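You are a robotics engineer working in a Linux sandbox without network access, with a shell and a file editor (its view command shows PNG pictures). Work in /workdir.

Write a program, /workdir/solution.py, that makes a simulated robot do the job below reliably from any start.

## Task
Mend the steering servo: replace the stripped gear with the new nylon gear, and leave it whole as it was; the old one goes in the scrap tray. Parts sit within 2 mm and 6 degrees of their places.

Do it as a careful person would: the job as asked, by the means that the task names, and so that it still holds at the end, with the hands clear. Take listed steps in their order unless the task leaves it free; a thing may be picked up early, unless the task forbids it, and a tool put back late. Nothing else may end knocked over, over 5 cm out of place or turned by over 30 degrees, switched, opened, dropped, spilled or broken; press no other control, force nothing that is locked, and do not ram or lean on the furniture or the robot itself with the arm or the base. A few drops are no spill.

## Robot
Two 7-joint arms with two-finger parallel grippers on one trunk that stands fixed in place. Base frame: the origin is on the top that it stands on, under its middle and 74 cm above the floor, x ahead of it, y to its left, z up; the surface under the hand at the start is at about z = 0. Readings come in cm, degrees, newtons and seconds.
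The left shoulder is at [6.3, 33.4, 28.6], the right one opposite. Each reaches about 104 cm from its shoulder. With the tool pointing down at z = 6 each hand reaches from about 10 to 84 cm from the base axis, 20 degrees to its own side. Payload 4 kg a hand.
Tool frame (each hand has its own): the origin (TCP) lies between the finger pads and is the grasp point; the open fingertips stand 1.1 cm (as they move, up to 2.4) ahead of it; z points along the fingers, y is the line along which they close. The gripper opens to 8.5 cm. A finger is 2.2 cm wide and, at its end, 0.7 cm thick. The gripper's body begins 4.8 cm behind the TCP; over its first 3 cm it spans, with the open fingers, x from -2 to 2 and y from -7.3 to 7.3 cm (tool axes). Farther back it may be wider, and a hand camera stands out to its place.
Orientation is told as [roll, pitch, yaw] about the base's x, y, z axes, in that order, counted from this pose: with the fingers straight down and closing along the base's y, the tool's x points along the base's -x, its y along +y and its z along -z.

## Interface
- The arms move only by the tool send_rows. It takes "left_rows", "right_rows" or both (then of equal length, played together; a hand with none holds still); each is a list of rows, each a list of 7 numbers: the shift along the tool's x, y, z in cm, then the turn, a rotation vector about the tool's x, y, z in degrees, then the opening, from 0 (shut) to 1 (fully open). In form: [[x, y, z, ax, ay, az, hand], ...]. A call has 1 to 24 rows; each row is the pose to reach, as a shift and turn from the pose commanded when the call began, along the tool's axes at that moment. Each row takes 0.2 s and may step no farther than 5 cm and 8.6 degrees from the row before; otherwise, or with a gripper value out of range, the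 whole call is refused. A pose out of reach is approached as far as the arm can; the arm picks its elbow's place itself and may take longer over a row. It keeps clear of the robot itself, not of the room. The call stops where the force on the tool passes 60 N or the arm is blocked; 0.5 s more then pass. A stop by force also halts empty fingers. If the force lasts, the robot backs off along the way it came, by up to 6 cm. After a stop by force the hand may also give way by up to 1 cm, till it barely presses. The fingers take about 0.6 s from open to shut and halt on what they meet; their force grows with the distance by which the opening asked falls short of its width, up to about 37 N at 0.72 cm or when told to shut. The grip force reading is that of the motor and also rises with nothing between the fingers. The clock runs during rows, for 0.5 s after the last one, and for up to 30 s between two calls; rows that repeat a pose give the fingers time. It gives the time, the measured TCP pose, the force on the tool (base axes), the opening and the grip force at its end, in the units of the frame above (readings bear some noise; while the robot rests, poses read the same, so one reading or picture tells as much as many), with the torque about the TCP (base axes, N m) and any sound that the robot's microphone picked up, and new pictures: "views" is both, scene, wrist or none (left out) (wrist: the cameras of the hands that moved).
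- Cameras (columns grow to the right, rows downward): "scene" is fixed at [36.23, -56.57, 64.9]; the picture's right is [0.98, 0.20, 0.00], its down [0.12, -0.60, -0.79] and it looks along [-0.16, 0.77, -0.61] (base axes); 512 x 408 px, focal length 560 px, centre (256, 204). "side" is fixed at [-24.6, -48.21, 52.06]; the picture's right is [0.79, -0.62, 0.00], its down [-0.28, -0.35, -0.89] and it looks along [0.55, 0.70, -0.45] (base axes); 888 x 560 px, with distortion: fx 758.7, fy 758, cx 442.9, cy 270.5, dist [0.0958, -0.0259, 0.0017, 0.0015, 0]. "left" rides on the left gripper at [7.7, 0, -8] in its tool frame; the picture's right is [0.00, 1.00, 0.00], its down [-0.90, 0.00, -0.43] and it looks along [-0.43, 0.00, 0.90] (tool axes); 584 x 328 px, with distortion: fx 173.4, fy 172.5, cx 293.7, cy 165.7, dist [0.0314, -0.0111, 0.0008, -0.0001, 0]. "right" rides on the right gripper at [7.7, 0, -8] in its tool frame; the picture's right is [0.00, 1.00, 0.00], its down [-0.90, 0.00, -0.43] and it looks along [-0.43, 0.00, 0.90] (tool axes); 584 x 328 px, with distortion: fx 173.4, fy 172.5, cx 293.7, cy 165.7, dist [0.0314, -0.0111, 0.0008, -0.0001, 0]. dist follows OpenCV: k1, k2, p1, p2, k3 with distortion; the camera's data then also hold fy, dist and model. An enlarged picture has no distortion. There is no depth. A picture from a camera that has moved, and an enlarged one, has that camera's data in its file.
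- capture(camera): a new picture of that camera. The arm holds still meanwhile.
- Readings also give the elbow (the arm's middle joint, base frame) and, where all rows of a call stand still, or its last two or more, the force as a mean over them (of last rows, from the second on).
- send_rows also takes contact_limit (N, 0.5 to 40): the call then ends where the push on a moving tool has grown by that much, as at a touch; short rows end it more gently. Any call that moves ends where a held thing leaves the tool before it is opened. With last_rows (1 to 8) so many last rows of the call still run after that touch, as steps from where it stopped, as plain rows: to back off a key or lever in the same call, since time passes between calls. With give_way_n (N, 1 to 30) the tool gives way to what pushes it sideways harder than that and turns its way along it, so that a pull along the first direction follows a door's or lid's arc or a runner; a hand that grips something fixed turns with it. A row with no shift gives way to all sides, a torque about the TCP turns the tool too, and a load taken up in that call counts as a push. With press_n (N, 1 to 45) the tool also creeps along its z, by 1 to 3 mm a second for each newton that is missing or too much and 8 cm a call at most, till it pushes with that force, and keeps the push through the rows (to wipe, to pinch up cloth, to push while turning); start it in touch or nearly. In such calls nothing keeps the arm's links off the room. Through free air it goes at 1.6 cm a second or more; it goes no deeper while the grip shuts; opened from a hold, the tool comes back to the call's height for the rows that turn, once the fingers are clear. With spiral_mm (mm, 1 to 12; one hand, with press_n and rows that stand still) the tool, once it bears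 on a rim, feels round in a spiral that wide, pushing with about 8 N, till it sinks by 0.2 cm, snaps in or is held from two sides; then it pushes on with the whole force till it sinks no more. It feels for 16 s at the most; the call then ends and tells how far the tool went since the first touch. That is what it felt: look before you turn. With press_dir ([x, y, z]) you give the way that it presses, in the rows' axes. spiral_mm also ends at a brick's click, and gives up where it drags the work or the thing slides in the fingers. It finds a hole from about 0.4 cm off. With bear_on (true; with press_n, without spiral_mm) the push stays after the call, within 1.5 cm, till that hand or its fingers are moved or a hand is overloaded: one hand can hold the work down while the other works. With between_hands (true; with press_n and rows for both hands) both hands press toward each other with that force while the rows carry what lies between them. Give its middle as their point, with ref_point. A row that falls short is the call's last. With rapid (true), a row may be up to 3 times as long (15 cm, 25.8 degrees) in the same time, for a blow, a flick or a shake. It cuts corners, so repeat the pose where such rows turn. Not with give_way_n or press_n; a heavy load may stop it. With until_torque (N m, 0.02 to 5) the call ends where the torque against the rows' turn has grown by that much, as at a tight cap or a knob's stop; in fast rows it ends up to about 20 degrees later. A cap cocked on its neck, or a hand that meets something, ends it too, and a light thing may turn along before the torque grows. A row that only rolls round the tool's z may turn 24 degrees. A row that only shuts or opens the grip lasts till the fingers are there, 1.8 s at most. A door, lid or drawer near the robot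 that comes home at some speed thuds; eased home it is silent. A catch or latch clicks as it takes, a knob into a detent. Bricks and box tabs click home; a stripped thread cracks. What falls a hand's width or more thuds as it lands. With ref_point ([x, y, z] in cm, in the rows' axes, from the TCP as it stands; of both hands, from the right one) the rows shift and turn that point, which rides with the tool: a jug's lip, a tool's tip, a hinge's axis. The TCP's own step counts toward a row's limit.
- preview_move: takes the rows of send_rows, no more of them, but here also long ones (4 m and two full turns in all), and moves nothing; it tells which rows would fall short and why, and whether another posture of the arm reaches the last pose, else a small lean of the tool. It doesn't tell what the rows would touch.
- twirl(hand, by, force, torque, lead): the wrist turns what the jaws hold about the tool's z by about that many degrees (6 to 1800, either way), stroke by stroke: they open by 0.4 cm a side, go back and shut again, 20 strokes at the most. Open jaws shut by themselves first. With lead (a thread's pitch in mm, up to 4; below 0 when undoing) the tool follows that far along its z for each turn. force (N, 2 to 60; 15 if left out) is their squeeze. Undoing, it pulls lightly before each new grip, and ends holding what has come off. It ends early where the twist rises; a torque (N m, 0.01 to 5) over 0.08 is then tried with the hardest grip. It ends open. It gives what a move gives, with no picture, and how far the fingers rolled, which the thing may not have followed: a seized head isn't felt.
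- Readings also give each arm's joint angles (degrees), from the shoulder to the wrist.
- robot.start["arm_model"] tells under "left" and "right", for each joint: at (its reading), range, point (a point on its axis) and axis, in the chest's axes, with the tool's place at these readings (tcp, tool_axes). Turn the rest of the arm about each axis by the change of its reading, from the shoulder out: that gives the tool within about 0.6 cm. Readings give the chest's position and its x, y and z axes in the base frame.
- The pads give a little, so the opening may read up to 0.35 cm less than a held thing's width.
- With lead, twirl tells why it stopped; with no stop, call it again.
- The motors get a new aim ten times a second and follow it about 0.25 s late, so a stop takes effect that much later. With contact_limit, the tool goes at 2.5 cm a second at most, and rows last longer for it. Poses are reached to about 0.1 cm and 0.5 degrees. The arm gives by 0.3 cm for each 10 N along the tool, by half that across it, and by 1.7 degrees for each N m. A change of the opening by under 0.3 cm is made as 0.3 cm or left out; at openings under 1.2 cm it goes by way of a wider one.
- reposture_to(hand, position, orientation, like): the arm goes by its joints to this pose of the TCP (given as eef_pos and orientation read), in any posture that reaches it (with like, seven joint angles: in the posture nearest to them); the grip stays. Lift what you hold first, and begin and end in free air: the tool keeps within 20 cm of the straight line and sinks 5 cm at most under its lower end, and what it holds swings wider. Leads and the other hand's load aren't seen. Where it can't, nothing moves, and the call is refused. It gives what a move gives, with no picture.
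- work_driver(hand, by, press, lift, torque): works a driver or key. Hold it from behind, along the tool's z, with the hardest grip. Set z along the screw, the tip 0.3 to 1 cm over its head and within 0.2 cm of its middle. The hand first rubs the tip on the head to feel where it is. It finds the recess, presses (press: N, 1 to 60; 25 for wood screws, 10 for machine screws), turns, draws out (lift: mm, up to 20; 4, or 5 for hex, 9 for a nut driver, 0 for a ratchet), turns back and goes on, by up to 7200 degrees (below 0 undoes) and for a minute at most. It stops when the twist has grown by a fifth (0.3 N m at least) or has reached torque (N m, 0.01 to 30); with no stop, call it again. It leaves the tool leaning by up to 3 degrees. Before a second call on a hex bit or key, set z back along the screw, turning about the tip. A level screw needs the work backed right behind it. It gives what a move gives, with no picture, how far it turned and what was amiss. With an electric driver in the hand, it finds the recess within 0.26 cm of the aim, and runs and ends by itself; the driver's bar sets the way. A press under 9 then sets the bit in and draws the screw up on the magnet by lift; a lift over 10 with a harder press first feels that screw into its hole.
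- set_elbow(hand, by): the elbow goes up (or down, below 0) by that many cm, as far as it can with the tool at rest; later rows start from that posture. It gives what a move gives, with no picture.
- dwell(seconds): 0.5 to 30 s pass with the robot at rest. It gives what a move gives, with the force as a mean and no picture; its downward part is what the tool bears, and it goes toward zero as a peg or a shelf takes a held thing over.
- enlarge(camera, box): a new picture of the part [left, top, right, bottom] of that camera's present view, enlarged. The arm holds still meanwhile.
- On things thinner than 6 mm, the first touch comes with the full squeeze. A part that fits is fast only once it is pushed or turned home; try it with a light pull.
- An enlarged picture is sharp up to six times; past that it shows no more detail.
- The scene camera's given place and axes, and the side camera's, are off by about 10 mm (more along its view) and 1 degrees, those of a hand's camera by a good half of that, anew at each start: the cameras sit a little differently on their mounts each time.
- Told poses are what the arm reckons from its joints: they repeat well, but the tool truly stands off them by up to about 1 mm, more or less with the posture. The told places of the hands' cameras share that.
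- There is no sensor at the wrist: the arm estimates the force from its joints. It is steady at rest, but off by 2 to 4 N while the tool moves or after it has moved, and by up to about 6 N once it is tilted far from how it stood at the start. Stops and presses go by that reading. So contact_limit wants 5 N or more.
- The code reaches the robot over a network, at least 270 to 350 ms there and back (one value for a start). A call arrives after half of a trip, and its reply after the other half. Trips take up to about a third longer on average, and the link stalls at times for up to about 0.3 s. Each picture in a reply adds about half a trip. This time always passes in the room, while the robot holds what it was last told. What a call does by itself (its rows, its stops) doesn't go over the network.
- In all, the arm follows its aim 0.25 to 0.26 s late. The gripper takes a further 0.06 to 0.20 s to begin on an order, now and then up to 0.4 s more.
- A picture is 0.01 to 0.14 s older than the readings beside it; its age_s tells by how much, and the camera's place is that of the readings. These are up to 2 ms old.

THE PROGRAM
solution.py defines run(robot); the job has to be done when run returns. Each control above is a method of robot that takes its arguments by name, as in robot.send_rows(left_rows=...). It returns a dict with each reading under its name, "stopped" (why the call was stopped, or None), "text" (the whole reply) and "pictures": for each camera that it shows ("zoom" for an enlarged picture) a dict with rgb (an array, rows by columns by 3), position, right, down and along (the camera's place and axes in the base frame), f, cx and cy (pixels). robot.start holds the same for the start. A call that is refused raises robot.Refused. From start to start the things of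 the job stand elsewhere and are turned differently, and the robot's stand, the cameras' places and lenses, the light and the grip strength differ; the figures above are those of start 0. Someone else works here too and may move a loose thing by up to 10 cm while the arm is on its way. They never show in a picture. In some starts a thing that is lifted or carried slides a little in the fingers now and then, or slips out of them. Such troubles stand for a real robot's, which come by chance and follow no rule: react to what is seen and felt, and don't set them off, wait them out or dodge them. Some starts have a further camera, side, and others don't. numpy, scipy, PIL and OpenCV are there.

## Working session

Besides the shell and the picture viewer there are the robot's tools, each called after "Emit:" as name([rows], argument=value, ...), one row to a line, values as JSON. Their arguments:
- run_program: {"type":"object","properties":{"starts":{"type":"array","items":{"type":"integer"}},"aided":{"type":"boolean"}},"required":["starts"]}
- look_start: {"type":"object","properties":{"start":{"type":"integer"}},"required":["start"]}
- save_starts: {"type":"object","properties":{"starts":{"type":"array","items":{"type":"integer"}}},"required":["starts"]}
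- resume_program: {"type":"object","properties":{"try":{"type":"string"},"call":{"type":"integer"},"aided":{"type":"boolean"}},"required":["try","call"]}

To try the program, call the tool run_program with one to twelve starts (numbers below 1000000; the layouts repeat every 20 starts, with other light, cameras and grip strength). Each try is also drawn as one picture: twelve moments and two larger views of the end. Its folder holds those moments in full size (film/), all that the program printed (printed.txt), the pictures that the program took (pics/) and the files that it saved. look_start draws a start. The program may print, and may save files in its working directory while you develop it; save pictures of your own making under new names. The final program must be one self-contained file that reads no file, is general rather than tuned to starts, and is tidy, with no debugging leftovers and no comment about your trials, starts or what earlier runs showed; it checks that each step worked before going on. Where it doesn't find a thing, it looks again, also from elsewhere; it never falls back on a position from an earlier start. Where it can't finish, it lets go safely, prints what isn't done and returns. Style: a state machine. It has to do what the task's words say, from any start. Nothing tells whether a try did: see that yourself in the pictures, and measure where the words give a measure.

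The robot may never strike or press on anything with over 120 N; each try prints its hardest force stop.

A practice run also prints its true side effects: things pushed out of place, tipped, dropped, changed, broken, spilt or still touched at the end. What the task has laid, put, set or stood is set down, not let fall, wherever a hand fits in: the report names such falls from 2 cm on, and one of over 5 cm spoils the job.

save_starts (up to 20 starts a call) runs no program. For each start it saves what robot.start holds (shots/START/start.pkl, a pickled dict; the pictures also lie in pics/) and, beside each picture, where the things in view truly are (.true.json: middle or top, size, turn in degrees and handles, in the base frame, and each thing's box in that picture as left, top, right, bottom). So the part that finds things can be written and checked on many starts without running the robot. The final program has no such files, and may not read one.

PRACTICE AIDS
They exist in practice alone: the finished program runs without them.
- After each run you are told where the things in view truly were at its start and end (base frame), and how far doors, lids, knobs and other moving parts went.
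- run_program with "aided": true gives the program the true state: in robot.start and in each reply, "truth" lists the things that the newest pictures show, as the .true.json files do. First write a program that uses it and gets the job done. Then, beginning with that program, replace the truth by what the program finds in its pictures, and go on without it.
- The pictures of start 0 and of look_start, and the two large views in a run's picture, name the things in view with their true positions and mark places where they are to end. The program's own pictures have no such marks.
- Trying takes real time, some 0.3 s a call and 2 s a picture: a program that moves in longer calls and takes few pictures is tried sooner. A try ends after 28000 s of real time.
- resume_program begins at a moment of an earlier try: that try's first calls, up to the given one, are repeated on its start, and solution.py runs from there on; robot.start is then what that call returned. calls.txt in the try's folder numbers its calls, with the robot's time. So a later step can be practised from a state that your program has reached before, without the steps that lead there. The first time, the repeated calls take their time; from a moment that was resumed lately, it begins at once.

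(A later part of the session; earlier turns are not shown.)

```bash
cd /workdir && ls && wc -l src/*.py && cat build.sh && cat src/60_machine.py
```

```text
build.sh
dev
pics
runs
shots
solution.py
src
start0
   17 src/00_head.py
  159 src/10_geometry.py
   94 src/20_shapes.py
  210 src/25_models.py
  375 src/30_vision.py
  212 src/40_hand.py
  382 src/50_bench.py
  539 src/60_machine.py
 1988 total
#!/bin/bash
cd /workdir
python - <<'PY'
import glob
parts = [open(f).read().strip('\n') for f in sorted(glob.glob('src/*.py'))]
open('solution.py', 'w').write('\n\n\n'.join(parts) + '\n')
PY
if [ "$1" = final ]; then :
elif [ "$1" = drop ]; then cat dev/debug.py dev/drop.py >> solution.py; [ -n "$2" ] && echo "_ONLY = [$2]" >> solution.py
elif [ "$1" = stuck ]; then cat dev/debug.py dev/stuck.py >> solution.py
else cat dev/debug.py >> solution.py; fi
python -c "import ast;ast.parse(open('/workdir/solution.py').read())" && wc -l solution.py


# ---------------------------------------------------------------------------
# The job
# ---------------------------------------------------------------------------

CAMERAS = "right", "left", "scene", "side"
LOOK_HEIGHT = 20.0
OVERVIEW_HEIGHT = 28.0
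REST_HEIGHT = 45.0
SEATED = 0.28               # a part that stops less than this short of its seat is in it
MOST_TAPS = 8
SNAP_FORCES = (26, 32, 38)
HEAVY = 5.5                 # more load than this is no loose part
MOST_SPOTS = 8              # tried for a part that has to be set down at the end
MOST_SETBACKS = 25
MOST_STATES = 320

# Where the hand stands to look for a thing: x and y in the board's frame, and the wrist's twist.
OUTLOOKS = (4, -3, None), (14, -6, 70), (-10, -4, -70), (18, -8, -70), (0, -8, 70), (-18, -6, 0)


class State(Enum):
    SURVEY = auto()         # find the board, and move the other hand out of the way
    CHOOSE = auto()         # decide what comes next
    SEARCH = auto()         # find a thing whose place is not known
    CALIBRATE = auto()      # learn how the camera sits on the working hand
    PLAN = auto()           # choose the grasp and the place to go
    SWAP = auto()           # let the other hand take over the work
    APPROACH = auto()       # go over the part and measure it
    GRASP = auto()          # take it and draw it free
    CARRY = auto()          # bring it over its place and measure that
    ALIGN = auto()          # hold it just over its place and measure it again
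    LAY = auto()            # lower it till it lies on the board or in the tray
    INSERT = auto()         # or lower it onto its pin, again and again where it is caught
    FEEL = auto()           # feel for its seat under a light push
    VERIFY = auto()         # see that it is seated, before it is let go
    SNAP = auto()           # press the cover till it snaps home
    STRAIGHTEN = auto()     # turn the tray back, if it has crept round
    RELEASE = auto()        # let go, and see that it is where it should be
    INSPECT = auto()        # look over the finished work
    RECOVER = auto()        # get clear after a setback
    ABANDON = auto()        # set down what is in the hand
    WITHDRAW = auto()       # take the hand away
    REPORT = auto()
    DONE = auto()


AFTER_SETBACK = {State.SURVEY: State.WITHDRAW, State.RECOVER: State.CHOOSE,
                 State.ABANDON: State.WITHDRAW, State.WITHDRAW: State.REPORT}


class Stuck(Exception):
    """The job cannot go on."""


class Repair:
    def __init__(self, robot):
        self.robot = robot
        self.bench = Bench()
        self.hand, self.other = Hand(robot, "right"), Hand(robot, "left")
        self.part = self.host = self.way = None     # what goes where (no host: the board), and how
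        self.handled = set()
        self.swaps = 0                              # since a part was last moved

    def run(self):
        state, setbacks, count = State.SURVEY, 0, 0
        while state is not State.DONE:
            count += 1
            try:
                if state is State.CHOOSE and (setbacks > MOST_SETBACKS or count > MOST_STATES):
                    raise Stuck("too many attempts")
                state = getattr(self, state.name.lower())()
            except (Setback, self.robot.Refused) as setback:
                print(f"{state.name}: {setback}")
                setbacks += 1
                state = AFTER_SETBACK.get(state, State.RECOVER)
            except Stuck as reason:
                print(f"{state.name}: {reason}")
                state = State.ABANDON

    # -- the states

    def survey(self):
        pictures = self.robot.start["pictures"]
        views = [View(pictures[name]) for name in CAMERAS if name in pictures]
        self.bench.board = next(filter(None, map(find_board, views)), None)
        for azimuth in (50, 30, 70):
            if not self.bench.board:
                point = at_height(self.hand.shoulder + 42 * heading(azimuth), REST_HEIGHT)
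                self.hand.travel(Pose.of(point, azimuth - 120))
                self.bench.board = find_board(self.hand.look())
        if not self.bench.board:
            raise Stuck("the repair board is nowhere to be seen")
        self.rest(self.other)
        return State.CHOOSE

    def choose(self):
        if self.bench.servo.pose and not self.hand.calibrated:
            return State.CALIBRATE
        if self.bench.lost():
            return State.SEARCH
        if not self.holding():
            self.part, self.host = self.bench.next_step()
        return State.PLAN if self.part else State.INSPECT

    def search(self):
        bench, thing = self.bench, self.bench.lost()[0]
        if thing.last_seen is not None and self.find_at(thing, thing.last_seen):
            return State.CHOOSE
        model, tried = bench.appearance(thing), []
        for x, y, twist in OUTLOOKS:
            self.stand(bench.board.out((x, y, 0)), OVERVIEW_HEIGHT, twist)
            view = self.hand.look()
            bench.board = find_board(view) or bench.board
            bench.leaflet = max(bench.leaflet, find_leaflet(view, bench.board))
            places = []
            for strength, point in spots(view, bench.board, model, BOARD_TOP + 0.6 * model.height):
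                tries = sum(norm(point - other) < 2.5 for other in tried)
                places.append((-strength * bench.promise(thing, view, point) / (1 + tries), point))
            for _, point in cheapest(places)[:3]:
                if self.find_at(thing, point):
                    return State.CHOOSE
                tried.append(point)
        raise Stuck(f"the {thing.name} is nowhere to be seen")

    def calibrate(self):
        bench, hand, servo = self.bench, self.hand, self.bench.servo
        model, cover = bench.appearance(servo), bench.solids(servo.middle, [servo, *bench.seated()])
        views, sightings, misfit = [], [], 0.0
        first = np.copysign(110, hand.roll)
        for count, twist in enumerate(np.linspace(first, -first, 5)):
            self.stand(servo.pose.pos, TRAVEL_HEIGHT + 6 * (count % 2), twist)
            views.append(hand.look(servo.middle, model.radius + 2))
            for view in views:
                view.pose = view.told @ hand.mount
            sightings = [sight(model, view, servo.pose, cover) for view in views]
            sightings = list(filter(None, sightings))
            if sightings:
                hand.mount, pose, misfit = solve_mount(sightings)
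                servo.put(pose)
        if len(sightings) < 4 or misfit > 0.15:
            hand.mount = Pose()
            servo.lose()
            raise Setback(f"the views of the {hand.side} camera do not agree")
        hand.calibrated = True
        return State.CHOOSE

    def plan(self):
        bench, held = self.bench, self.holding()
        hosts = [self.host]
        if held and self.part is bench.output:
            hosts.append(bench.peg)
        if held or self.swaps or self.host is bench.peg or bench.tipped(self.part):
            hosts.append(None)
        for host in dict.fromkeys(hosts):
            hands = [self.hand] if host is self.host else [self.hand, self.other]
            self.way = bench.plan(self.hand, self.part, host, hands)
            if self.way:
                self.host = host
                return State.CARRY if held else State.APPROACH
        if held or self.swaps > 2:
            raise Stuck(f"there is no way to move the {self.part.name}")
        return State.SWAP

    def swap(self):
        self.rest(self.hand)
        self.hand, self.other = self.other, self.hand
        self.hand.barred = []
        self.swaps += 1
        if self.swaps == 2 and not self.bench.has_pin(self.part.host):
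            self.part.lose()
        return State.CHOOSE

    def approach(self):
        hand, part = self.hand, self.part
        planned = part.pose
        self.go(self.grasp_pose(), TRAVEL_HEIGHT)
        hand.jaws(part.clear_opening(self.way.width))
        self.measure_with_host(part)
        if not differ(part.pose, planned) and self.grasp_pose().pos[2] < TRAVEL_HEIGHT - 7:
            hand.move(self.grasp_pose().shifted(4 * UP))
            self.measure(part)
        return State.CHOOSE if differ(part.pose, planned) else State.GRASP

    def grasp(self):
        hand, part = self.hand, self.part
        goal, width = self.grasp_pose(), self.way.width
        hand.move(goal.shifted(2.5 * UP), 1.0)
        if hand.sink(2.5, 0.3) and hand.pose.pos[2] > goal.pos[2] + 0.15:
            hand.barred.append(goal)
            raise Setback(f"the fingers met something on their way to the {part.name}")
        hand.jaws(width - SQUEEZE)
        self.handled.add(part)
        if abs(hand.opening - width) > 0.25:
            part.lose()
            raise Setback(f"the fingers did not close on the {part.name}")
        if part is self.bench.tray:
            return State.STRAIGHTEN
        pose, host = part.pose, part.host
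        part.put(pose, hand)
        if host and part.handling.snaps and not self.comes_free():
            part.put(pose, host)
            raise Setback(f"the {part.name} does not come free")
        hand.rise(goal.pos[2] + part.handling.entry + 0.4, 0.25)
        hand.rise(TRAVEL_HEIGHT, 1.5)
        return State.CARRY

    def carry(self):
        planned = self.berth_pose()
        self.bring_near()
        if self.host:
            self.measure(self.host)
        self.measure(self.part)
        if not self.host and not self.spot_is_free():
            raise Setback("the spot on the board is not free")
        moved = differ(self.berth_pose(), planned, 1.5, 8.0)
        slid = differ(self.part.place.inverse(), self.way.grasp, 0.5, 5.0)
        return State.CHOOSE if moved or slid else State.ALIGN

    def align(self):
        hand, part, bench = self.hand, self.part, self.bench
        entries = {bench.servo: part.handling.entry, bench.peg: PEG_ENTRY}
        hover = (entries.get(self.host, 2.4) + 0.6 - self.way.lift) * UP
        planned = self.set_pose()
        hand.move(planned.shifted(hover), 1.5)
        self.keep_hold()
        self.measure(part)
        if differ(self.set_pose(), planned):
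            raise Setback(f"the {part.name} slid in the fingers")
        hand.move(self.set_pose().shifted(hover), 0.3)
        hand.sounds = ""
        return State.INSERT if self.host in entries else State.LAY

    def lay(self):
        hand, lift = self.hand, self.way.lift
        rocks = bool(self.host) and self.host.pose.tilt > 3
        touched = hand.sink(self.gap() - 0.4, 0.2)
        if not touched and not rocks:
            touched = hand.sink(0.4 if lift else 2.4, 0.12)
        self.keep_hold()
        if not (touched or rocks or lift) or self.gap() > 0.8:
            raise Setback(f"the {self.part.name} did not come to rest in its place")
        return State.RELEASE

    def insert(self):
        hand, goal, misses = self.hand, self.set_pose(), []
        for _ in range(MOST_TAPS):
            if misses:
                hand.move(goal.shifted(likeliest_offset(misses) + (self.gap() + 0.45) * UP), 0.15)
            hand.sink(self.gap() + (0.0 if self.way.lift else 0.6), 0.12)
            self.keep_hold()
            if self.gap() < SEATED:
                return State.VERIFY
            misses.append(at_height(hand.pose.pos - goal.pos, 0))
        return State.FEEL

    def feel(self):
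        hand = self.hand
        hand.press(8)
        for _ in range(2):
            if self.gap() > SEATED - 0.1:
                hand.press(10, spiral_mm=3)
                hand.press(8, at_height(self.set_pose().pos - hand.pose.pos, 0))
        hand.ease_off()
        self.keep_hold()
        return State.VERIFY

    def verify(self):
        part = self.part
        if "snap" in self.hand.sounds:
            return State.RELEASE
        if self.gap() > SEATED:
            raise Setback(f"the {part.name} stopped {self.gap():.1f} cm short of its seat")
        self.measure(part)
        if differ(part.pose, self.berth_pose().shifted(self.way.lift * UP), angle=10.0):
            raise Setback(f"the {part.name} came down beside its seat")
        snaps = part.handling.snaps and self.host is self.bench.servo
        return State.SNAP if snaps else State.RELEASE

    def snap(self):
        for force in SNAP_FORCES:
            if "snap" not in self.hand.sounds:
                self.hand.press(force)
        self.hand.ease_off()
        if "snap" not in self.hand.sounds and self.comes_free():
            raise Setback(f"the {self.part.name} did not snap home")
        return State.RELEASE

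    def straighten(self):
        hand, tray = self.hand, self.bench.tray
        goal = hand.aim.swung(self.bench.tray_turn() * tray.pose.axis, tray.pose.pos)
        hand.rise(hand.aim.pos[2] + tray.handling.entry, 0.2)
        hand.move(goal.shifted(tray.handling.entry * UP), 0.2)
        hand.move(goal.shifted(0.2 * UP), 0.2)
        return State.RELEASE

    def release(self):
        hand, part = self.hand, self.part
        part.put(self.berth_pose(), self.host)
        hand.jaws(part.clear_opening(self.way.width))
        hand.rise(hand.aim.pos[2] + 2.5, 0.6)
        hand.rise(TRAVEL_HEIGHT)
        self.measure_with_host(part)
        if self.host and part.host is not self.host:
            raise Setback(f"the {part.name} is not where it should be")
        self.swaps, hand.barred = 0, []
        return State.CHOOSE

    def inspect(self):
        bench = self.bench
        self.hand.jaws(FULL_OPENING)
        for things in ((bench.tray, bench.stripped), (bench.servo, bench.cover, bench.horn)):
            self.stand(things[0].pose.pos, TRAVEL_HEIGHT + 2)
            for thing in things:
                self.measure(thing)
        return State.CHOOSE if bench.next_step()[0] else State.WITHDRAW

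    def recover(self):
        hand = self.hand
        if not self.holding():
            hand.jaws(max(hand.asked, hand.opening + JAW_PLAY * (hand.opening > hand.asked + 0.3)))
        hand.aim = hand.pose
        hand.rise(TRAVEL_HEIGHT, 0.5)
        return State.CHOOSE

    def abandon(self):
        hand = self.hand
        for _ in range(MOST_SPOTS if self.holding() else 0):
            self.host, self.way = None, self.bench.plan(hand, self.part, None, [hand])
            if not self.way:
                break
            self.bring_near()
            if self.spot_is_free():
                self.go(self.set_pose(), hand.aim.pos[2])
                break
        return State.WITHDRAW

    def withdraw(self):
        hand = self.hand
        if self.holding():
            hand.sink(hand.aim.pos[2], 0.2)
            self.part.lose()
            hand.jaws(hand.opening + JAW_PLAY)
        hand.rise(TRAVEL_HEIGHT, 1.0)
        hand.rise(OVERVIEW_HEIGHT)
        return State.REPORT

    def report(self):
        undone = [f"the {part.name} is not in the {host.name}" for part, host in self.bench.ends()
                  if part.host is not host]
        print("Not done: " + "; ".join(undone) if undone else "The servo is mended.")
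        return State.DONE

    # -- moving

    def grasp_pose(self):
        return self.part.pose @ self.way.grasp

    def berth_pose(self):
        return self.host.pose.upright @ self.way.berth if self.host else self.way.berth

    def set_pose(self):
        return self.berth_pose().shifted(self.way.lift * UP) @ self.part.place.inverse()

    def gap(self):
        """How far the part in the hand is above its place."""
        return self.hand.pose.pos[2] - self.set_pose().pos[2]

    def go(self, pose, height):
        """Brings the hand over the pose, to that height."""
        try:
            self.hand.travel(Pose(at_height(pose.pos, height), pose.rot))
        except Shortfall:
            self.hand.barred.append(pose)
            raise

    def bring_near(self):
        """Carries the part to where the camera sees its place past it."""
        radius = self.part.model.radius
        self.keep_hold()
        hanging = radius if max(self.part.pose.tilt, self.berth_pose().tilt) > 45 else 0.0
        self.go(self.set_pose() @ Pose((radius - 1.2, 0, 0)), TRAVEL_HEIGHT + hanging)
        self.keep_hold()

    def stand(self, point, height, twist=None):
        """Brings the hand over the point, or as near as it can get, for a look."""
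        hand, options = self.hand, []
        twist = np.clip(hand.roll, -170, 170) if twist is None else twist
        points = hand_points(FULL_OPENING)
        for offset in (vec(0, 0, 0), *(7 * heading(np.arange(0, 360, 60)))):
            place = at_height(point + offset, height)
            for roll in (twist, *range(-120, 121, 30)):
                pose = Pose.of(place, bearing(place - hand.shoulder) + roll - 180)
                cost = hand.strain(pose) + self.bench.crowding(pose.out(points), [self.part])
                options.append((cost + norm(offset) / 4 + abs(roll - twist) / 60, pose))
        for _, pose in cheapest(options):
            if hand.reaches(pose, hand.aim.pos[2]):
                self.go(pose, height)
                return True
        return False

    def rest(self, hand):
        """Lifts the hand and swings it away from the board, clear of the wall."""
        board, options = self.bench.board, []
        hand.rise(LOOK_HEIGHT)
        twist, points = np.clip(hand.roll, -120, 120), hand_points(FULL_OPENING)
        for azimuth in range(-75, 76, 15):
            place = at_height(hand.shoulder + 25 * heading(azimuth), REST_HEIGHT)
            pose = Pose.of(place, azimuth + twist - 180)
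            room = [self.bench.room(step.out(points)) for step in hand.route(pose, 5.0, 20.0)]
            if min(room) > min(room[0], 4.0) - 1.0 and room[-1] > 3.0:
                options.append((-Block(BOARD_HALF, 0, 100).distance(board.into(place)), pose))
        for _, pose in cheapest(options):
            if hand.reaches(pose, REST_HEIGHT):
                return hand.move(pose)

    def holding(self):
        """Whether the part is in the hand; one that has left it is lost."""
        hand, part = self.hand, self.part
        if part and part.host is hand and hand.opening < hand.asked + SQUEEZE - 0.4:
            part.lose()
        return bool(part) and part.host is hand

    def keep_hold(self):
        if not self.holding():
            raise Setback(f"the {self.part.name} left the fingers")

    def comes_free(self):
        """Pulls at the part; one that is fast to the servo is lowered again."""
        hand, start = self.hand, self.hand.aim
        hand.sounds = ""
        hand.rise(start.pos[2] + 1.25, 0.25)
        if "pop" in hand.sounds or hand.load < HEAVY:
            return True
        hand.move(start, 0.25)
        return False

    # -- looking

    def fit(self, thing, view, guesses, radius):
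        """Fits the thing to the view and notes its place; says whether it was there."""
        bench = self.bench
        model = bench.appearance(thing)
        inside = bench.seated() if thing is bench.servo else []
        cover = bench.solids(guesses[0].pos, [thing, *inside])
        flat = thing in (bench.servo, bench.peg) and self.hand.calibrated
        view = view.yellow_outline() if thing is bench.tray else view
        fit = locate(model, view, guesses, radius, FLAT if flat else FREE, cover)
        if thing is bench.tray and fit.pose:
            guess = bench.propped(view, fit.pose.out(model.height * UP), fit.pose.yaw)
            propped = locate(model, view, [guess], 0.6, PROPPED, cover)
            close = propped.pose and propped.pose.angle_to(fit.pose) < 8
            fit = propped if close and propped.share > 0.7 * fit.share else fit
        if fit.share < SURE_FIT or fit.pinning < PINNED * (1 if thing.pose else 2):
            return False
        if thing in bench.parts:
            return self.note_part(thing, view, thing.steadied(fit.pose), cover)
        bench.settle(thing, fit.pose)
        return True

    def note_part(self, part, view, pose, cover):
        """Notes a part's place, sharpened by what it lies on; says whether it was that part."""
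        bench, model = self.bench, part.model
        if bench.mistaken(part, view, pose, cover):
            return False
        if part.host is self.hand:
            part.put(pose, self.hand)
            return True
        level = bench.level(part, pose)
        if level is not None:
            middle = pose.out(part.handling.grip.height * UP)
            upright = view.slid(pose.swung(-pose.lean, middle), middle, level)
            pose = refine(model.detail, view, upright, FLAT, FINE_STAGES, cover).pose
        elif pose.tilt > TIPPED:
            middle = pose.out(model.middle)
            hover = min(model.bottom(pose) - vec(*bench.supports(middle)), key=abs)
            pose = view.slid(pose, middle, pose.pos[2] - hover) if abs(hover) < 0.45 else pose
        bench.settle(part, pose)
        if part.host is bench.servo and part not in self.handled and model.round:
            part.home = Pose.of(part.handling.seat, part.place.yaw)
            bench.nylon.home = bench.stripped.home
        return True

    def measure(self, thing):
        """Looks closely at a thing, where it is believed to be."""
        pose, middle = thing.pose, thing.middle
        view = self.hand.look(middle, thing.model.radius + 1.0)
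        if thing is not self.bench.tray and self.fit(thing, view, [pose], 0.6):
            return
        if thing.host is self.hand:
            axes, grip = self.hand.pose.rot, pose.out(thing.handling.grip.height * UP)
            guesses = [pose.swung(axes @ vec(roll, pitch, 0), grip)
                       for roll in range(-24, 25, 8) for pitch in range(-40, 41, 8)]
            if not self.fit(thing, view, guesses, 1.5) and self.bench.has_pin(self.host):
                self.host = None
                raise Setback(f"the {thing.name} cannot be made out in the fingers")
        elif not self.fit(thing, view, self.bench.lying(thing, view, middle), 2.0):
            thing.lose()
            raise Setback(f"the {thing.name} is not where it was")

    def measure_with_host(self, part):
        """Measures a part, after what it sits in; the peg cannot be seen under its gear."""
        if part.host and part.host is not self.bench.peg:
            self.measure(part.host)
        self.measure(part)

    def find_at(self, thing, point):
        if not self.stand(point, LOOK_HEIGHT):
            return False
        view = self.hand.look(point, thing.model.radius + 3.0)
        return self.fit(thing, view, self.bench.lying(thing, view, point), 2.5)

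    def spot_is_free(self):
        """Looks whether the board is bare where the part is to be set down."""
        bench, step = self.bench, 0.2
        spot, half = self.part.model.footprint(self.berth_pose())
        view = self.hand.look(spot.pos, self.part.model.radius + 2.0)
        points = spot.out(grid(*(np.arange(-h, h, step) for h in half + 0.5), 0.0))
        shown = view.shows(points, bench.solids(spot.pos))
        taken = np.uint8(shown & ~bluish(view.colours(points)))
        if cv2.erode(taken, np.ones((3, 3)), borderValue=0).sum() * step ** 2 < 0.6:
            return True
        bench.spoilt_spots.append(spot.pos)
        return False


def likeliest_offset(misses):
    """Where a seat is most likely to be, given the offsets at which a part has missed it."""
    steps = np.linspace(-0.3, 0.3, 41)
    offsets = grid(steps, steps, 0.0).reshape(-1, 3)
    odds = np.exp(-0.5 * (norm(offsets) / 0.09) ** 2)
    for miss in misses:
        odds *= 1 - 0.8 * np.exp(-0.5 * (norm(offsets - miss) / 0.05) ** 2)
    return offsets[odds.argmax()]


def run(robot):
    Repair(robot).run()
```

```bash
cd /workdir && cat src/50_bench.py
```

```text
# ---------------------------------------------------------------------------
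# What is known of the bench, and the choice of grasps and places
# ---------------------------------------------------------------------------

LEAFLET_FOOT = 12.0         # the leaflet stands at least so far from the board's middle line
LEAFLET_LEAN = 0.6
WALL = 31.0                 # and the wall so far
TRUNK = 9.0                 # the radius of the robot's foot
PIN_LEAN = 26.0             # how far the hand may lean when it sets a part on a pin
MOST_LEAN = 63              # and how far at all
HOPELESS = 100.0
TRAY_CREEP = (24.0, 48.0)   # a tray that has crept round by this much is turned back
TRAY_TURN = 20.0


@dataclass
class Plan:
    grasp: Pose     # the hand, in the frame of the part
    width: float    # the part's, between the fingers
    berth: Pose     # where the part is to end, in the upright frame of its host or of the base
    lift: float     # how far short of that the hand has to stop, for the fingers' sake


class Bench:
    def __init__(self):
        self.board = None
        self.leaflet = 0.0, 0.0
        self.servo = Thing("servo", servo_model())
        self.tray = Thing("scrap tray", tray_model(), Handling(0 * UP, 0.5, Grip(2.1, 0.32, 0.6)))
        self.peg = Thing("peg", peg_model())
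        gear = Handling(DECK * UP, 1.7, Grip(0.7, 2.3, 0.48), pitch=10.0, alike=30.0)
        self.nylon = Thing("nylon gear", gear_model((245, 243, 231)), gear)
        self.stripped = Thing("stripped gear", gear_model((114, 86, 56)), gear)
        self.output = Thing("output gear", output_gear_model(), Handling(
            vec(PIN_SPACING, 0, DECK), 1.35, Grip(1.28, 2.3, 0.6), pitch=10.0))
        self.cover = Thing("gear cover", cover_model(), Handling(
            vec(-0.2, 0, 4.08), 3.6, Grip(1.5, 3.5, 1.0),
            spare=Grip(1.3, 8.02, 1.0, spin=90.0), snaps=True))
        self.horn = Thing("servo horn", horn_model(), Handling(
            vec(PIN_SPACING, 0, 6.79), 0.9, Grip(1.04, 2.58, 0.72),
            spare=Grip(0.25, 1.28, 0.45, floor=0.58), pitch=45.0))
        self.parts = [self.horn, self.cover, self.output, self.stripped, self.nylon]
        self.things = [self.servo, self.tray, self.peg, *self.parts]
        for part in self.parts[:-1]:
            part.host, part.place = self.servo, part.home
        self.spoilt_spots = []
        self.tray_at_first = None

    def ends(self):
        """Each part with the place where it is to end, in the order of the work."""
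        return [(self.stripped, self.tray),
                *((part, self.servo) for part in (self.nylon, self.output, self.cover, self.horn))]

    def next_step(self):
        """The part that is to move next, and its new host; with no host it goes on the board."""
        steps = [(part, host) for part, host in self.ends() if part.host is not host]
        if self.nylon.host is not self.servo:
            aside = {self.output: self.peg, self.stripped: self.tray}
            steps = [(part, aside.get(part)) for part in self.seated()] + steps
        if not steps:
            return self.tray if self.tray_turn() else None, None
        strays = [(part, None) for part in self.parts
                  if part is not steps[0][0] and self.in_the_way(part)]
        return (strays + steps)[0]

    def tray_turn(self):
        """How far to turn the tray back; one that is tipped over the board's edge may creep."""
        first, now = self.tray_at_first, self.tray.pose
        angle = wrap(first.yaw - now.yaw, 180)
        crept = norm(first.pos - now.pos) < 4.5 and TRAY_CREEP[0] < abs(angle) < TRAY_CREEP[1]
        return np.copysign(TRAY_TURN, angle) if crept else 0.0

    def has_pin(self, host):
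        return host in (self.servo, self.peg)

    def lost(self):
        return [thing for thing in self.things if not thing.place]

    def seated(self):
        return [part for part in self.parts if part.host is self.servo]

    def appearance(self, thing):
        """The thing's model; that of the servo takes in the parts that sit in it."""
        model = thing.model
        for part in self.seated() if thing is self.servo else ():
            shapes = (shape.plus(part.model.plain, part.home.pos)
                      for shape in (model.plain, model.outline, model.detail))
            model = Model(*shapes, part.model.colour if part is self.cover else model.colour)
        return model

    def solids(self, near, without=()):
        return [(thing.pose, thing.model.blocks) for thing in self.things
                if thing.pose and thing not in without and norm(thing.pose.pos - near) < 22]

    def ground(self, points):
        inside = (np.abs(self.board.into(points)[..., :2]) < BOARD_HALF).all(-1)
        return BOARD_TOP * inside

    def supports(self, point):
        """The heights of the surfaces on which a part near the point may lie."""
        around = at_height(point, 0) + 1.5 * heading(np.arange(0, 360, 90))
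        heights = set(self.ground(around))
        for thing in (self.servo, self.tray, self.cover):
            for block in thing.model.blocks[:3] if thing.pose else ():
                top = thing.pose.out(block.centre + block.half * UP)[2]
                if block.distance(thing.pose.into(at_height(point, top))) < 1.0:
                    heights.add(round(top, 1))
        return sorted(heights)

    def propped(self, view, rim, yaw):
        """The tray, flat or tipped over the board's edge, where the view shows its rim's middle."""
        pixel, top = view.project(rim), self.tray.model.height * UP
        base = grid(*(np.linspace(-half, half, 17) for half in TRAY_RIM[:2]), 0.0).reshape(-1, 3)
        base = base @ turn(yaw * UP).T
        pose = Pose.of(at_height(rim, BOARD_TOP / 2), yaw)
        for _ in range(2):
            place = view.ground(pixel, pose.out(top)[2]) - pose.rot @ top
            x, y, z = linprog(UP, -base - UP, -self.ground(place + base), bounds=(None, None)).x
            pose = Pose.of(at_height(place, z), yaw, np.degrees(vec(y, -x, 0)))
        return view.slid(pose.shifted(rim - pose.out(top)), rim, z)

    def in_sight(self, view, point):
        """The point, or where its line of sight comes near the top of a thing that hides it."""
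        ray = point + np.arange(12, 0, -0.2)[:, None] * unit(view.pose.pos - point)
        hidden = ~view.clear(ray - 0.8 * UP, self.solids(point))
        return ray[hidden.argmax()] if hidden.any() and ray[hidden.argmax(), 2] > 5 else point

    def promise(self, thing, view, point):
        """How likely the thing is to be at a spot of its colour."""
        foot = view.ground(view.project(point), BOARD_TOP)
        taken = not view.clear(foot[None], self.solids(foot, [thing]))[0]
        off_limits = self.room(at_height(point, 0)) < 0 or norm(foot[:2]) < TRUNK
        far = 0.0 if thing.last_seen is None else norm((point - thing.last_seen)[:2])
        return np.exp(-far / 20) * (0.25 if taken else 1.0) * (0.15 if off_limits else 1.0)

    def mistaken(self, part, view, pose, cover):
        """Whether what fits as the part is something else, going by its place and its colour."""
        wheels = [other.pose.out(other.handling.grip.height * UP) for other in self.parts
                  if other.pose and other.model.round and other is not part]
        wheels += [self.servo.pose.out(BRASS_GEAR)] if self.servo.pose else []
        if part.model.round and any(norm(pose.out(part.handling.grip.height * UP) - wheel) < 1.0
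                                    for wheel in wheels):
            return True
        if part.pose:
            return False
        body = pose.out(part.model.core)
        shown = view.clear(body, cover)
        hull = pose.out(part.model.hull)
        buried = any(block.distance(frame.into(hull)).min() < -0.55
                     for frame, blocks in cover for block in blocks)
        if shown.mean() < 0.4 or buried:
            return True
        seen = np.median(view.colours(body[None, shown])[0] @ WARMTH)
        wanted = tint(part.model.colour) @ WARMTH
        return abs(seen - wanted) > 0.3 + 0.5 * abs(wanted)

    def lying(self, thing, view, point):
        """Every way in which the thing may lie where the view shows the point."""
        if thing is self.tray:
            outward = self.board.rot @ (np.sign(self.board.into(point)) * vec(1, 1, 0))
            return [self.propped(view, point + shift * outward, yaw)
                    for shift in (-1.0, 1.0) for yaw in range(0, 180, 6)]
        model, turns = thing.model, []
        for tilt in {*model.tilts, *[90] * (thing in self.parts)}:
            flat = tilt in (0, 180)
            step = 6 if not model.round else 360 if flat else 24
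            hinges = (0,) if flat or model.round else (0, 90, 180, 270)
            turns += [turn(yaw * UP) @ turn(tilt * heading(hinge))
                      for yaw in range(0, 360, step) for hinge in hinges]
        heights = self.supports(point) if thing in self.parts else [BOARD_TOP]
        guesses = []
        for pose in (model.lying(rot, height * UP) for rot in turns for height in heights):
            middle = pose.out(model.middle)
            guesses.append(pose.shifted(view.ground(view.project(point), middle[2]) - middle))
        if heights[-1] > BOARD_TOP:
            guesses += tumbled(model, view, point, self.solids(point, [thing]))
        return guesses

    def level(self, part, pose):
        """The height of the seat or the surface on which the part stands upright, if it does."""
        seats = (self.servo, part.home.pos), (self.peg, PEG_SHOULDER * UP)
        places = [host.pose.out(seat) for host, seat in seats if host.pose]
        places.append(at_height(pose.pos, self.ground(pose.pos)))
        heights = [place[2] for place in places if norm(place - pose.pos) < 0.35]
        return heights[0] if heights and pose.tilt < 5 else None

    def settle(self, thing, pose):
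        """Notes the thing's pose, and what it sits in or on."""
        if thing is self.servo and thing.pose and not differ(pose, thing.pose, 0.25, 1.2):
            pose = pose.spun(0.6 * wrap(thing.pose.yaw - pose.yaw))     # mean of the last looks
        thing.put(Pose(pose.pos) if thing is self.peg else pose)
        if thing is self.tray:
            self.tray_at_first = self.tray_at_first or pose
        if thing not in self.parts:
            return
        if self.servo.pose:
            off = (self.servo.pose @ thing.home).inverse() @ pose
            spin = 0.0 if thing.model.round else off.yaw
            if norm(off.pos) < 0.18 and off.tilt < 4 and abs(spin) < 4:
                thing.put(pose, self.servo)
        if self.peg.pose and norm(self.peg.pose.into(pose.pos) - PEG_SHOULDER * UP) < 0.4:
            thing.put(pose, self.peg)
        if self.tray.pose:
            inside = self.tray.pose.into(thing.middle)
            if (np.abs(inside[:2]) < TRAY_RIM[:2]).all() and inside[2] < 2.0:
                thing.put(pose, self.tray)

    def in_the_way(self, part):
        """Whether a loose part lies on the servo or close beside it, or a good one in the tray."""
        if part.host or not part.pose:
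            return part.host is self.tray and part is not self.stripped
        corners = self.servo.pose.into(part.pose.out(part.model.corners))
        return Block((5.0, 3.6), 0, 12).distance(corners).min() < 0

    def room(self, points):
        """How far the points stay from the leaflet and the wall behind it."""
        x, y, z = self.board.into(points).T
        foot = np.maximum(self.leaflet[0] + self.leaflet[1] * x - 0.8, LEAFLET_FOOT)
        return (np.minimum(foot + LEAFLET_LEAN * z, WALL) - y).min()

    def crowding(self, points, without=()):
        """A cost that grows as the points come near anything, or stray low over unknown ground."""
        solids = self.solids(at_height(points[points[:, 2].argmin()], 0), without)
        solids.append((self.board, [Block(BOARD_HALF, 0, BOARD_TOP)]))
        low = points[points[:, 2] < TRAVEL_HEIGHT - 2]
        gaps = [self.room(points) / 3, points[:, 2].min()]
        for frame, blocks in solids if len(low) else ():
            local = frame.into(low)
            gaps += [block.distance(local).min() for block in blocks]
        gaps = np.array(gaps)
        tight = 1.5 * (np.maximum(1.4 - gaps, 0) ** 2).sum() + HOPELESS * (gaps.min() < 0.02)
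        lowest = self.board.into(low[low[:, 2] < 9])[:, :2]
        astray = (np.abs(lowest) - BOARD_HALF - 6).max(initial=0)
        return tight + astray / 2

    def free_spots(self, part, hands):
        """The roomiest places on the board, handy to the servo, that the hands can reach."""
        reach = BOARD_HALF - part.model.radius - 1.5
        xs, ys = (np.arange(-half, half, 0.5) for half in reach)
        points = self.board.out(grid(xs, ys, BOARD_TOP)).reshape(-1, 3)
        gap = np.full(len(points), 5.0 + part.model.radius)
        for thing in self.things:
            if thing.pose and thing is not part and not isinstance(thing.host, Hand):
                frame, half = thing.model.footprint(thing.pose)
                gap = np.minimum(gap, Block(half, -20, 20).distance(frame.into(points)))
        for spot in self.spoilt_spots:
            gap = np.minimum(gap, norm(points - spot) + part.model.radius - 3)
        if part is self.horn and self.cover.host is self.servo:
            for reserved in self.free_spots(self.cover, hands)[:1]:
                gap = np.minimum(gap, norm(points - reserved) - self.cover.model.radius)
        cost = 0.08 * norm(points - (self.servo.pose or self.board).pos) - gap
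        for hand in hands:
            cost += 0.5 * np.maximum(30 - norm((points - hand.shoulder)[:, :2]), 0)
        free, found = gap > part.model.radius, []
        while free.any() and len(found) < 2:
            found.append(points[free][cost[free].argmin()])
            free &= norm(points - found[-1]) > 5
        return found

    def berths(self, part, host, places, hold):
        """The poses in which the part, so held, may be left on that host, each with a cost."""
        if part is self.tray:
            return [(0.0, part.pose.spun(self.tray_turn()))]
        if host is self.servo:
            home = self.servo.pose @ part.home
            return [(2.0 * bool(spin % part.handling.alike), home.spun(spin))
                    for spin in np.arange(0, 360, part.handling.pitch)]
        berths = []
        for tilt in (0,) if host is self.peg else part.model.tilts:
            no_gain = tilt > max(part.pose.tilt - 20, 0) and not isinstance(part.host, Hand)
            cost = 0.0 if host else tilt / 15 + 40 * no_gain
            for pitch in {tilt, -tilt % 360}:
                lean = least_turn(hold.rot[2], turn((0, pitch, 0)) @ UP)
                if norm(lean) <= MOST_LEAN:
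                    pose = part.model.lying(turn(lean) @ hold.rot.T, 0 * UP)
                    berths += [(cost + rank, place @ pose) for rank, place in places]
        return berths

    def stances(self, part, grip):
        """Frames at the grip, as upright as may be, along whose y the fingers can close."""
        pose = part.pose
        if part is self.tray:
            return [pose @ Pose.of(at_height(TRAY_RIM * heading(wall), grip.height), wall + spin)
                    for wall in range(0, 360, 90) for spin in (90, -90)]
        if not part.model.round:
            spins = grip.spin + vec(0, 180)
        elif pose.tilt < TIPPED:
            spins = np.arange(0, 360, 10) - part.home.yaw
        elif pose.tilt < 180 - TIPPED:
            spins = bearing(pose.rot[2]) + vec(0, 15, -15, 30, -30, 180, 195, 165, 210, 150)
        else:
            spins = np.arange(0, 360, 30)
        lines = [line for line in heading(spins + 90) @ pose.rot.T if abs(line[2]) < 0.5]
        return [Pose(pose.out(grip.height * UP), np.stack([x, y, np.cross(x, y)], 1))
                for y in lines for x in [unit(np.cross(y, UP))]]

    def grasps(self, part, grip):
        """The poses in which a hand may take the part by that grip, each with a cost."""
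        pose, fingers = part.pose, finger_blocks(grip.width)
        tips = np.vstack([fingers[1].corners(), fingers[4].corners()])
        floors = (UP, part.model.bottom(pose) + grip.floor), (pose.axis, pose.pos @ pose.axis + 0.2)
        leans = range(-MOST_LEAN, MOST_LEAN + 1, 7) if self.tipped(part) else (0, 12, -12, 22, -22)
        grasps = []
        for frame, lean in product(self.stances(part, grip), leans):
            frame, options = frame @ Pose(rot=turn((0, lean, 0))), []
            for shift in (0, 0.4, -0.4, 0.75, -0.75):
                grasp = frame @ Pose((shift, 0, fingertip(grip.width) - grip.depth))
                lift = max([0.0] + [(level - (grasp.out(tips) @ up).min()) / (grasp.axis @ up)
                                    for up, level in floors if grasp.axis @ up > 0.4])
                if lift < grip.depth - 0.1:
                    cost = 1.2 * abs(shift) + 4 * lift + 8 * abs(frame.rot[2, 1])
                    options.append((cost, grasp.shifted(lift * grasp.axis)))
            grasps += cheapest(options)[:1 if self.tipped(part) else 3]
        return grasps

    def tipped(self, part):
        return part is not self.tray and part.pose.tilt > TIPPED

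    def plan(self, hand, part, host, hands):
        """The best way for the hand to take the part to the host, or None if there is none."""
        held, on_pin = part.host is hand, self.has_pin(host)
        if held:
            width, grasps = hand.asked + SQUEEZE, [(0.0, hand.pose)]
        else:
            for grip in filter(None, (part.handling.grip, part.handling.spare)):
                width, grasps = grip.width, self.grasps(part, grip)
                if grasps:
                    break
        points, known = hand_points(width, part.clear_opening(width)), {}

        def judge(pose):
            """The cost of having the hand there, and its twist."""
            key = (*np.round(pose.pos, 1), *np.round(pose.rot[:2].ravel() * 30))
            if key not in known:
                crowding = self.crowding(pose.out(points), [part])
                known[key] = hand.strain(pose) + crowding, hand.twist(pose)
            return known[key]

        def next_cost(berth):
            """What it will cost to take up again a part that is left tipped."""
            place, lean = berth.out(part.model.middle) + 2 * UP, 40 * unit(berth.lean)
            poses = [Pose.of(place, bearing(berth.axis) + spin, lean) for spin in (0, 180)]
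            return sum(min(judge(pose)[0], 40) for pose in poses) / 2

        if host:
            spots = [host.pose.out((PEG_SHOULDER if host is self.peg else TRAY_FLOOR + 0.4) * UP)]
        else:
            spots = self.free_spots(part, hands)
        places = [(rank, Pose.of(spot, yaw))
                  for rank, spot in enumerate(spots) for yaw in range(0, 360, 20)]
        if on_pin:
            lifts = (0.0, 0.3, 0.6) if held and not part.handling.snaps else (0.0,)
        else:
            lifts = (0.0, 0.3, 0.6, 0.9) if held or self.tipped(part) else (0.0,)
        twist, options = hand.roll, []
        if not held:
            grasps = [(extra + judge(grasp)[0] + abs(judge(grasp)[1] - twist) / 150, grasp)
                      for extra, grasp in grasps]
        for grasp_cost, grasp in cheapest(grasps)[:160]:
            hold, twist = part.pose.inverse() @ grasp, hand.twist(grasp)
            for extra, berth in self.berths(part, host, places, hold):
                if not host and part is not self.tray and berth.tilt > TIPPED:
                    extra += next_cost(berth) / 2
                for lift in lifts:
                    goal = berth.shifted(lift * UP) @ hold
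                    if not on_pin or goal.tilt < PIN_LEAN:
                        cost, goal_twist = judge(goal)
                        total = grasp_cost + extra + 4 * lift + cost + abs(goal_twist - twist) / 150
                        options.append((total, grasp, goal, Plan(hold, width, berth, lift)))
        for _, grasp, goal, way in cheapest(options):
            if (held or hand.reaches(grasp, TRAVEL_HEIGHT)) and hand.reaches(goal, TRAVEL_HEIGHT):
                way.berth = host.pose.upright.inverse() @ way.berth if host else way.berth
                return way
        return None


def cheapest(options):
    """The options that are not hopeless, by their cost, which is their first item."""
    fair = [option for option in options if option[0] < HOPELESS]
    return sorted(fair, key=lambda option: option[0])
```

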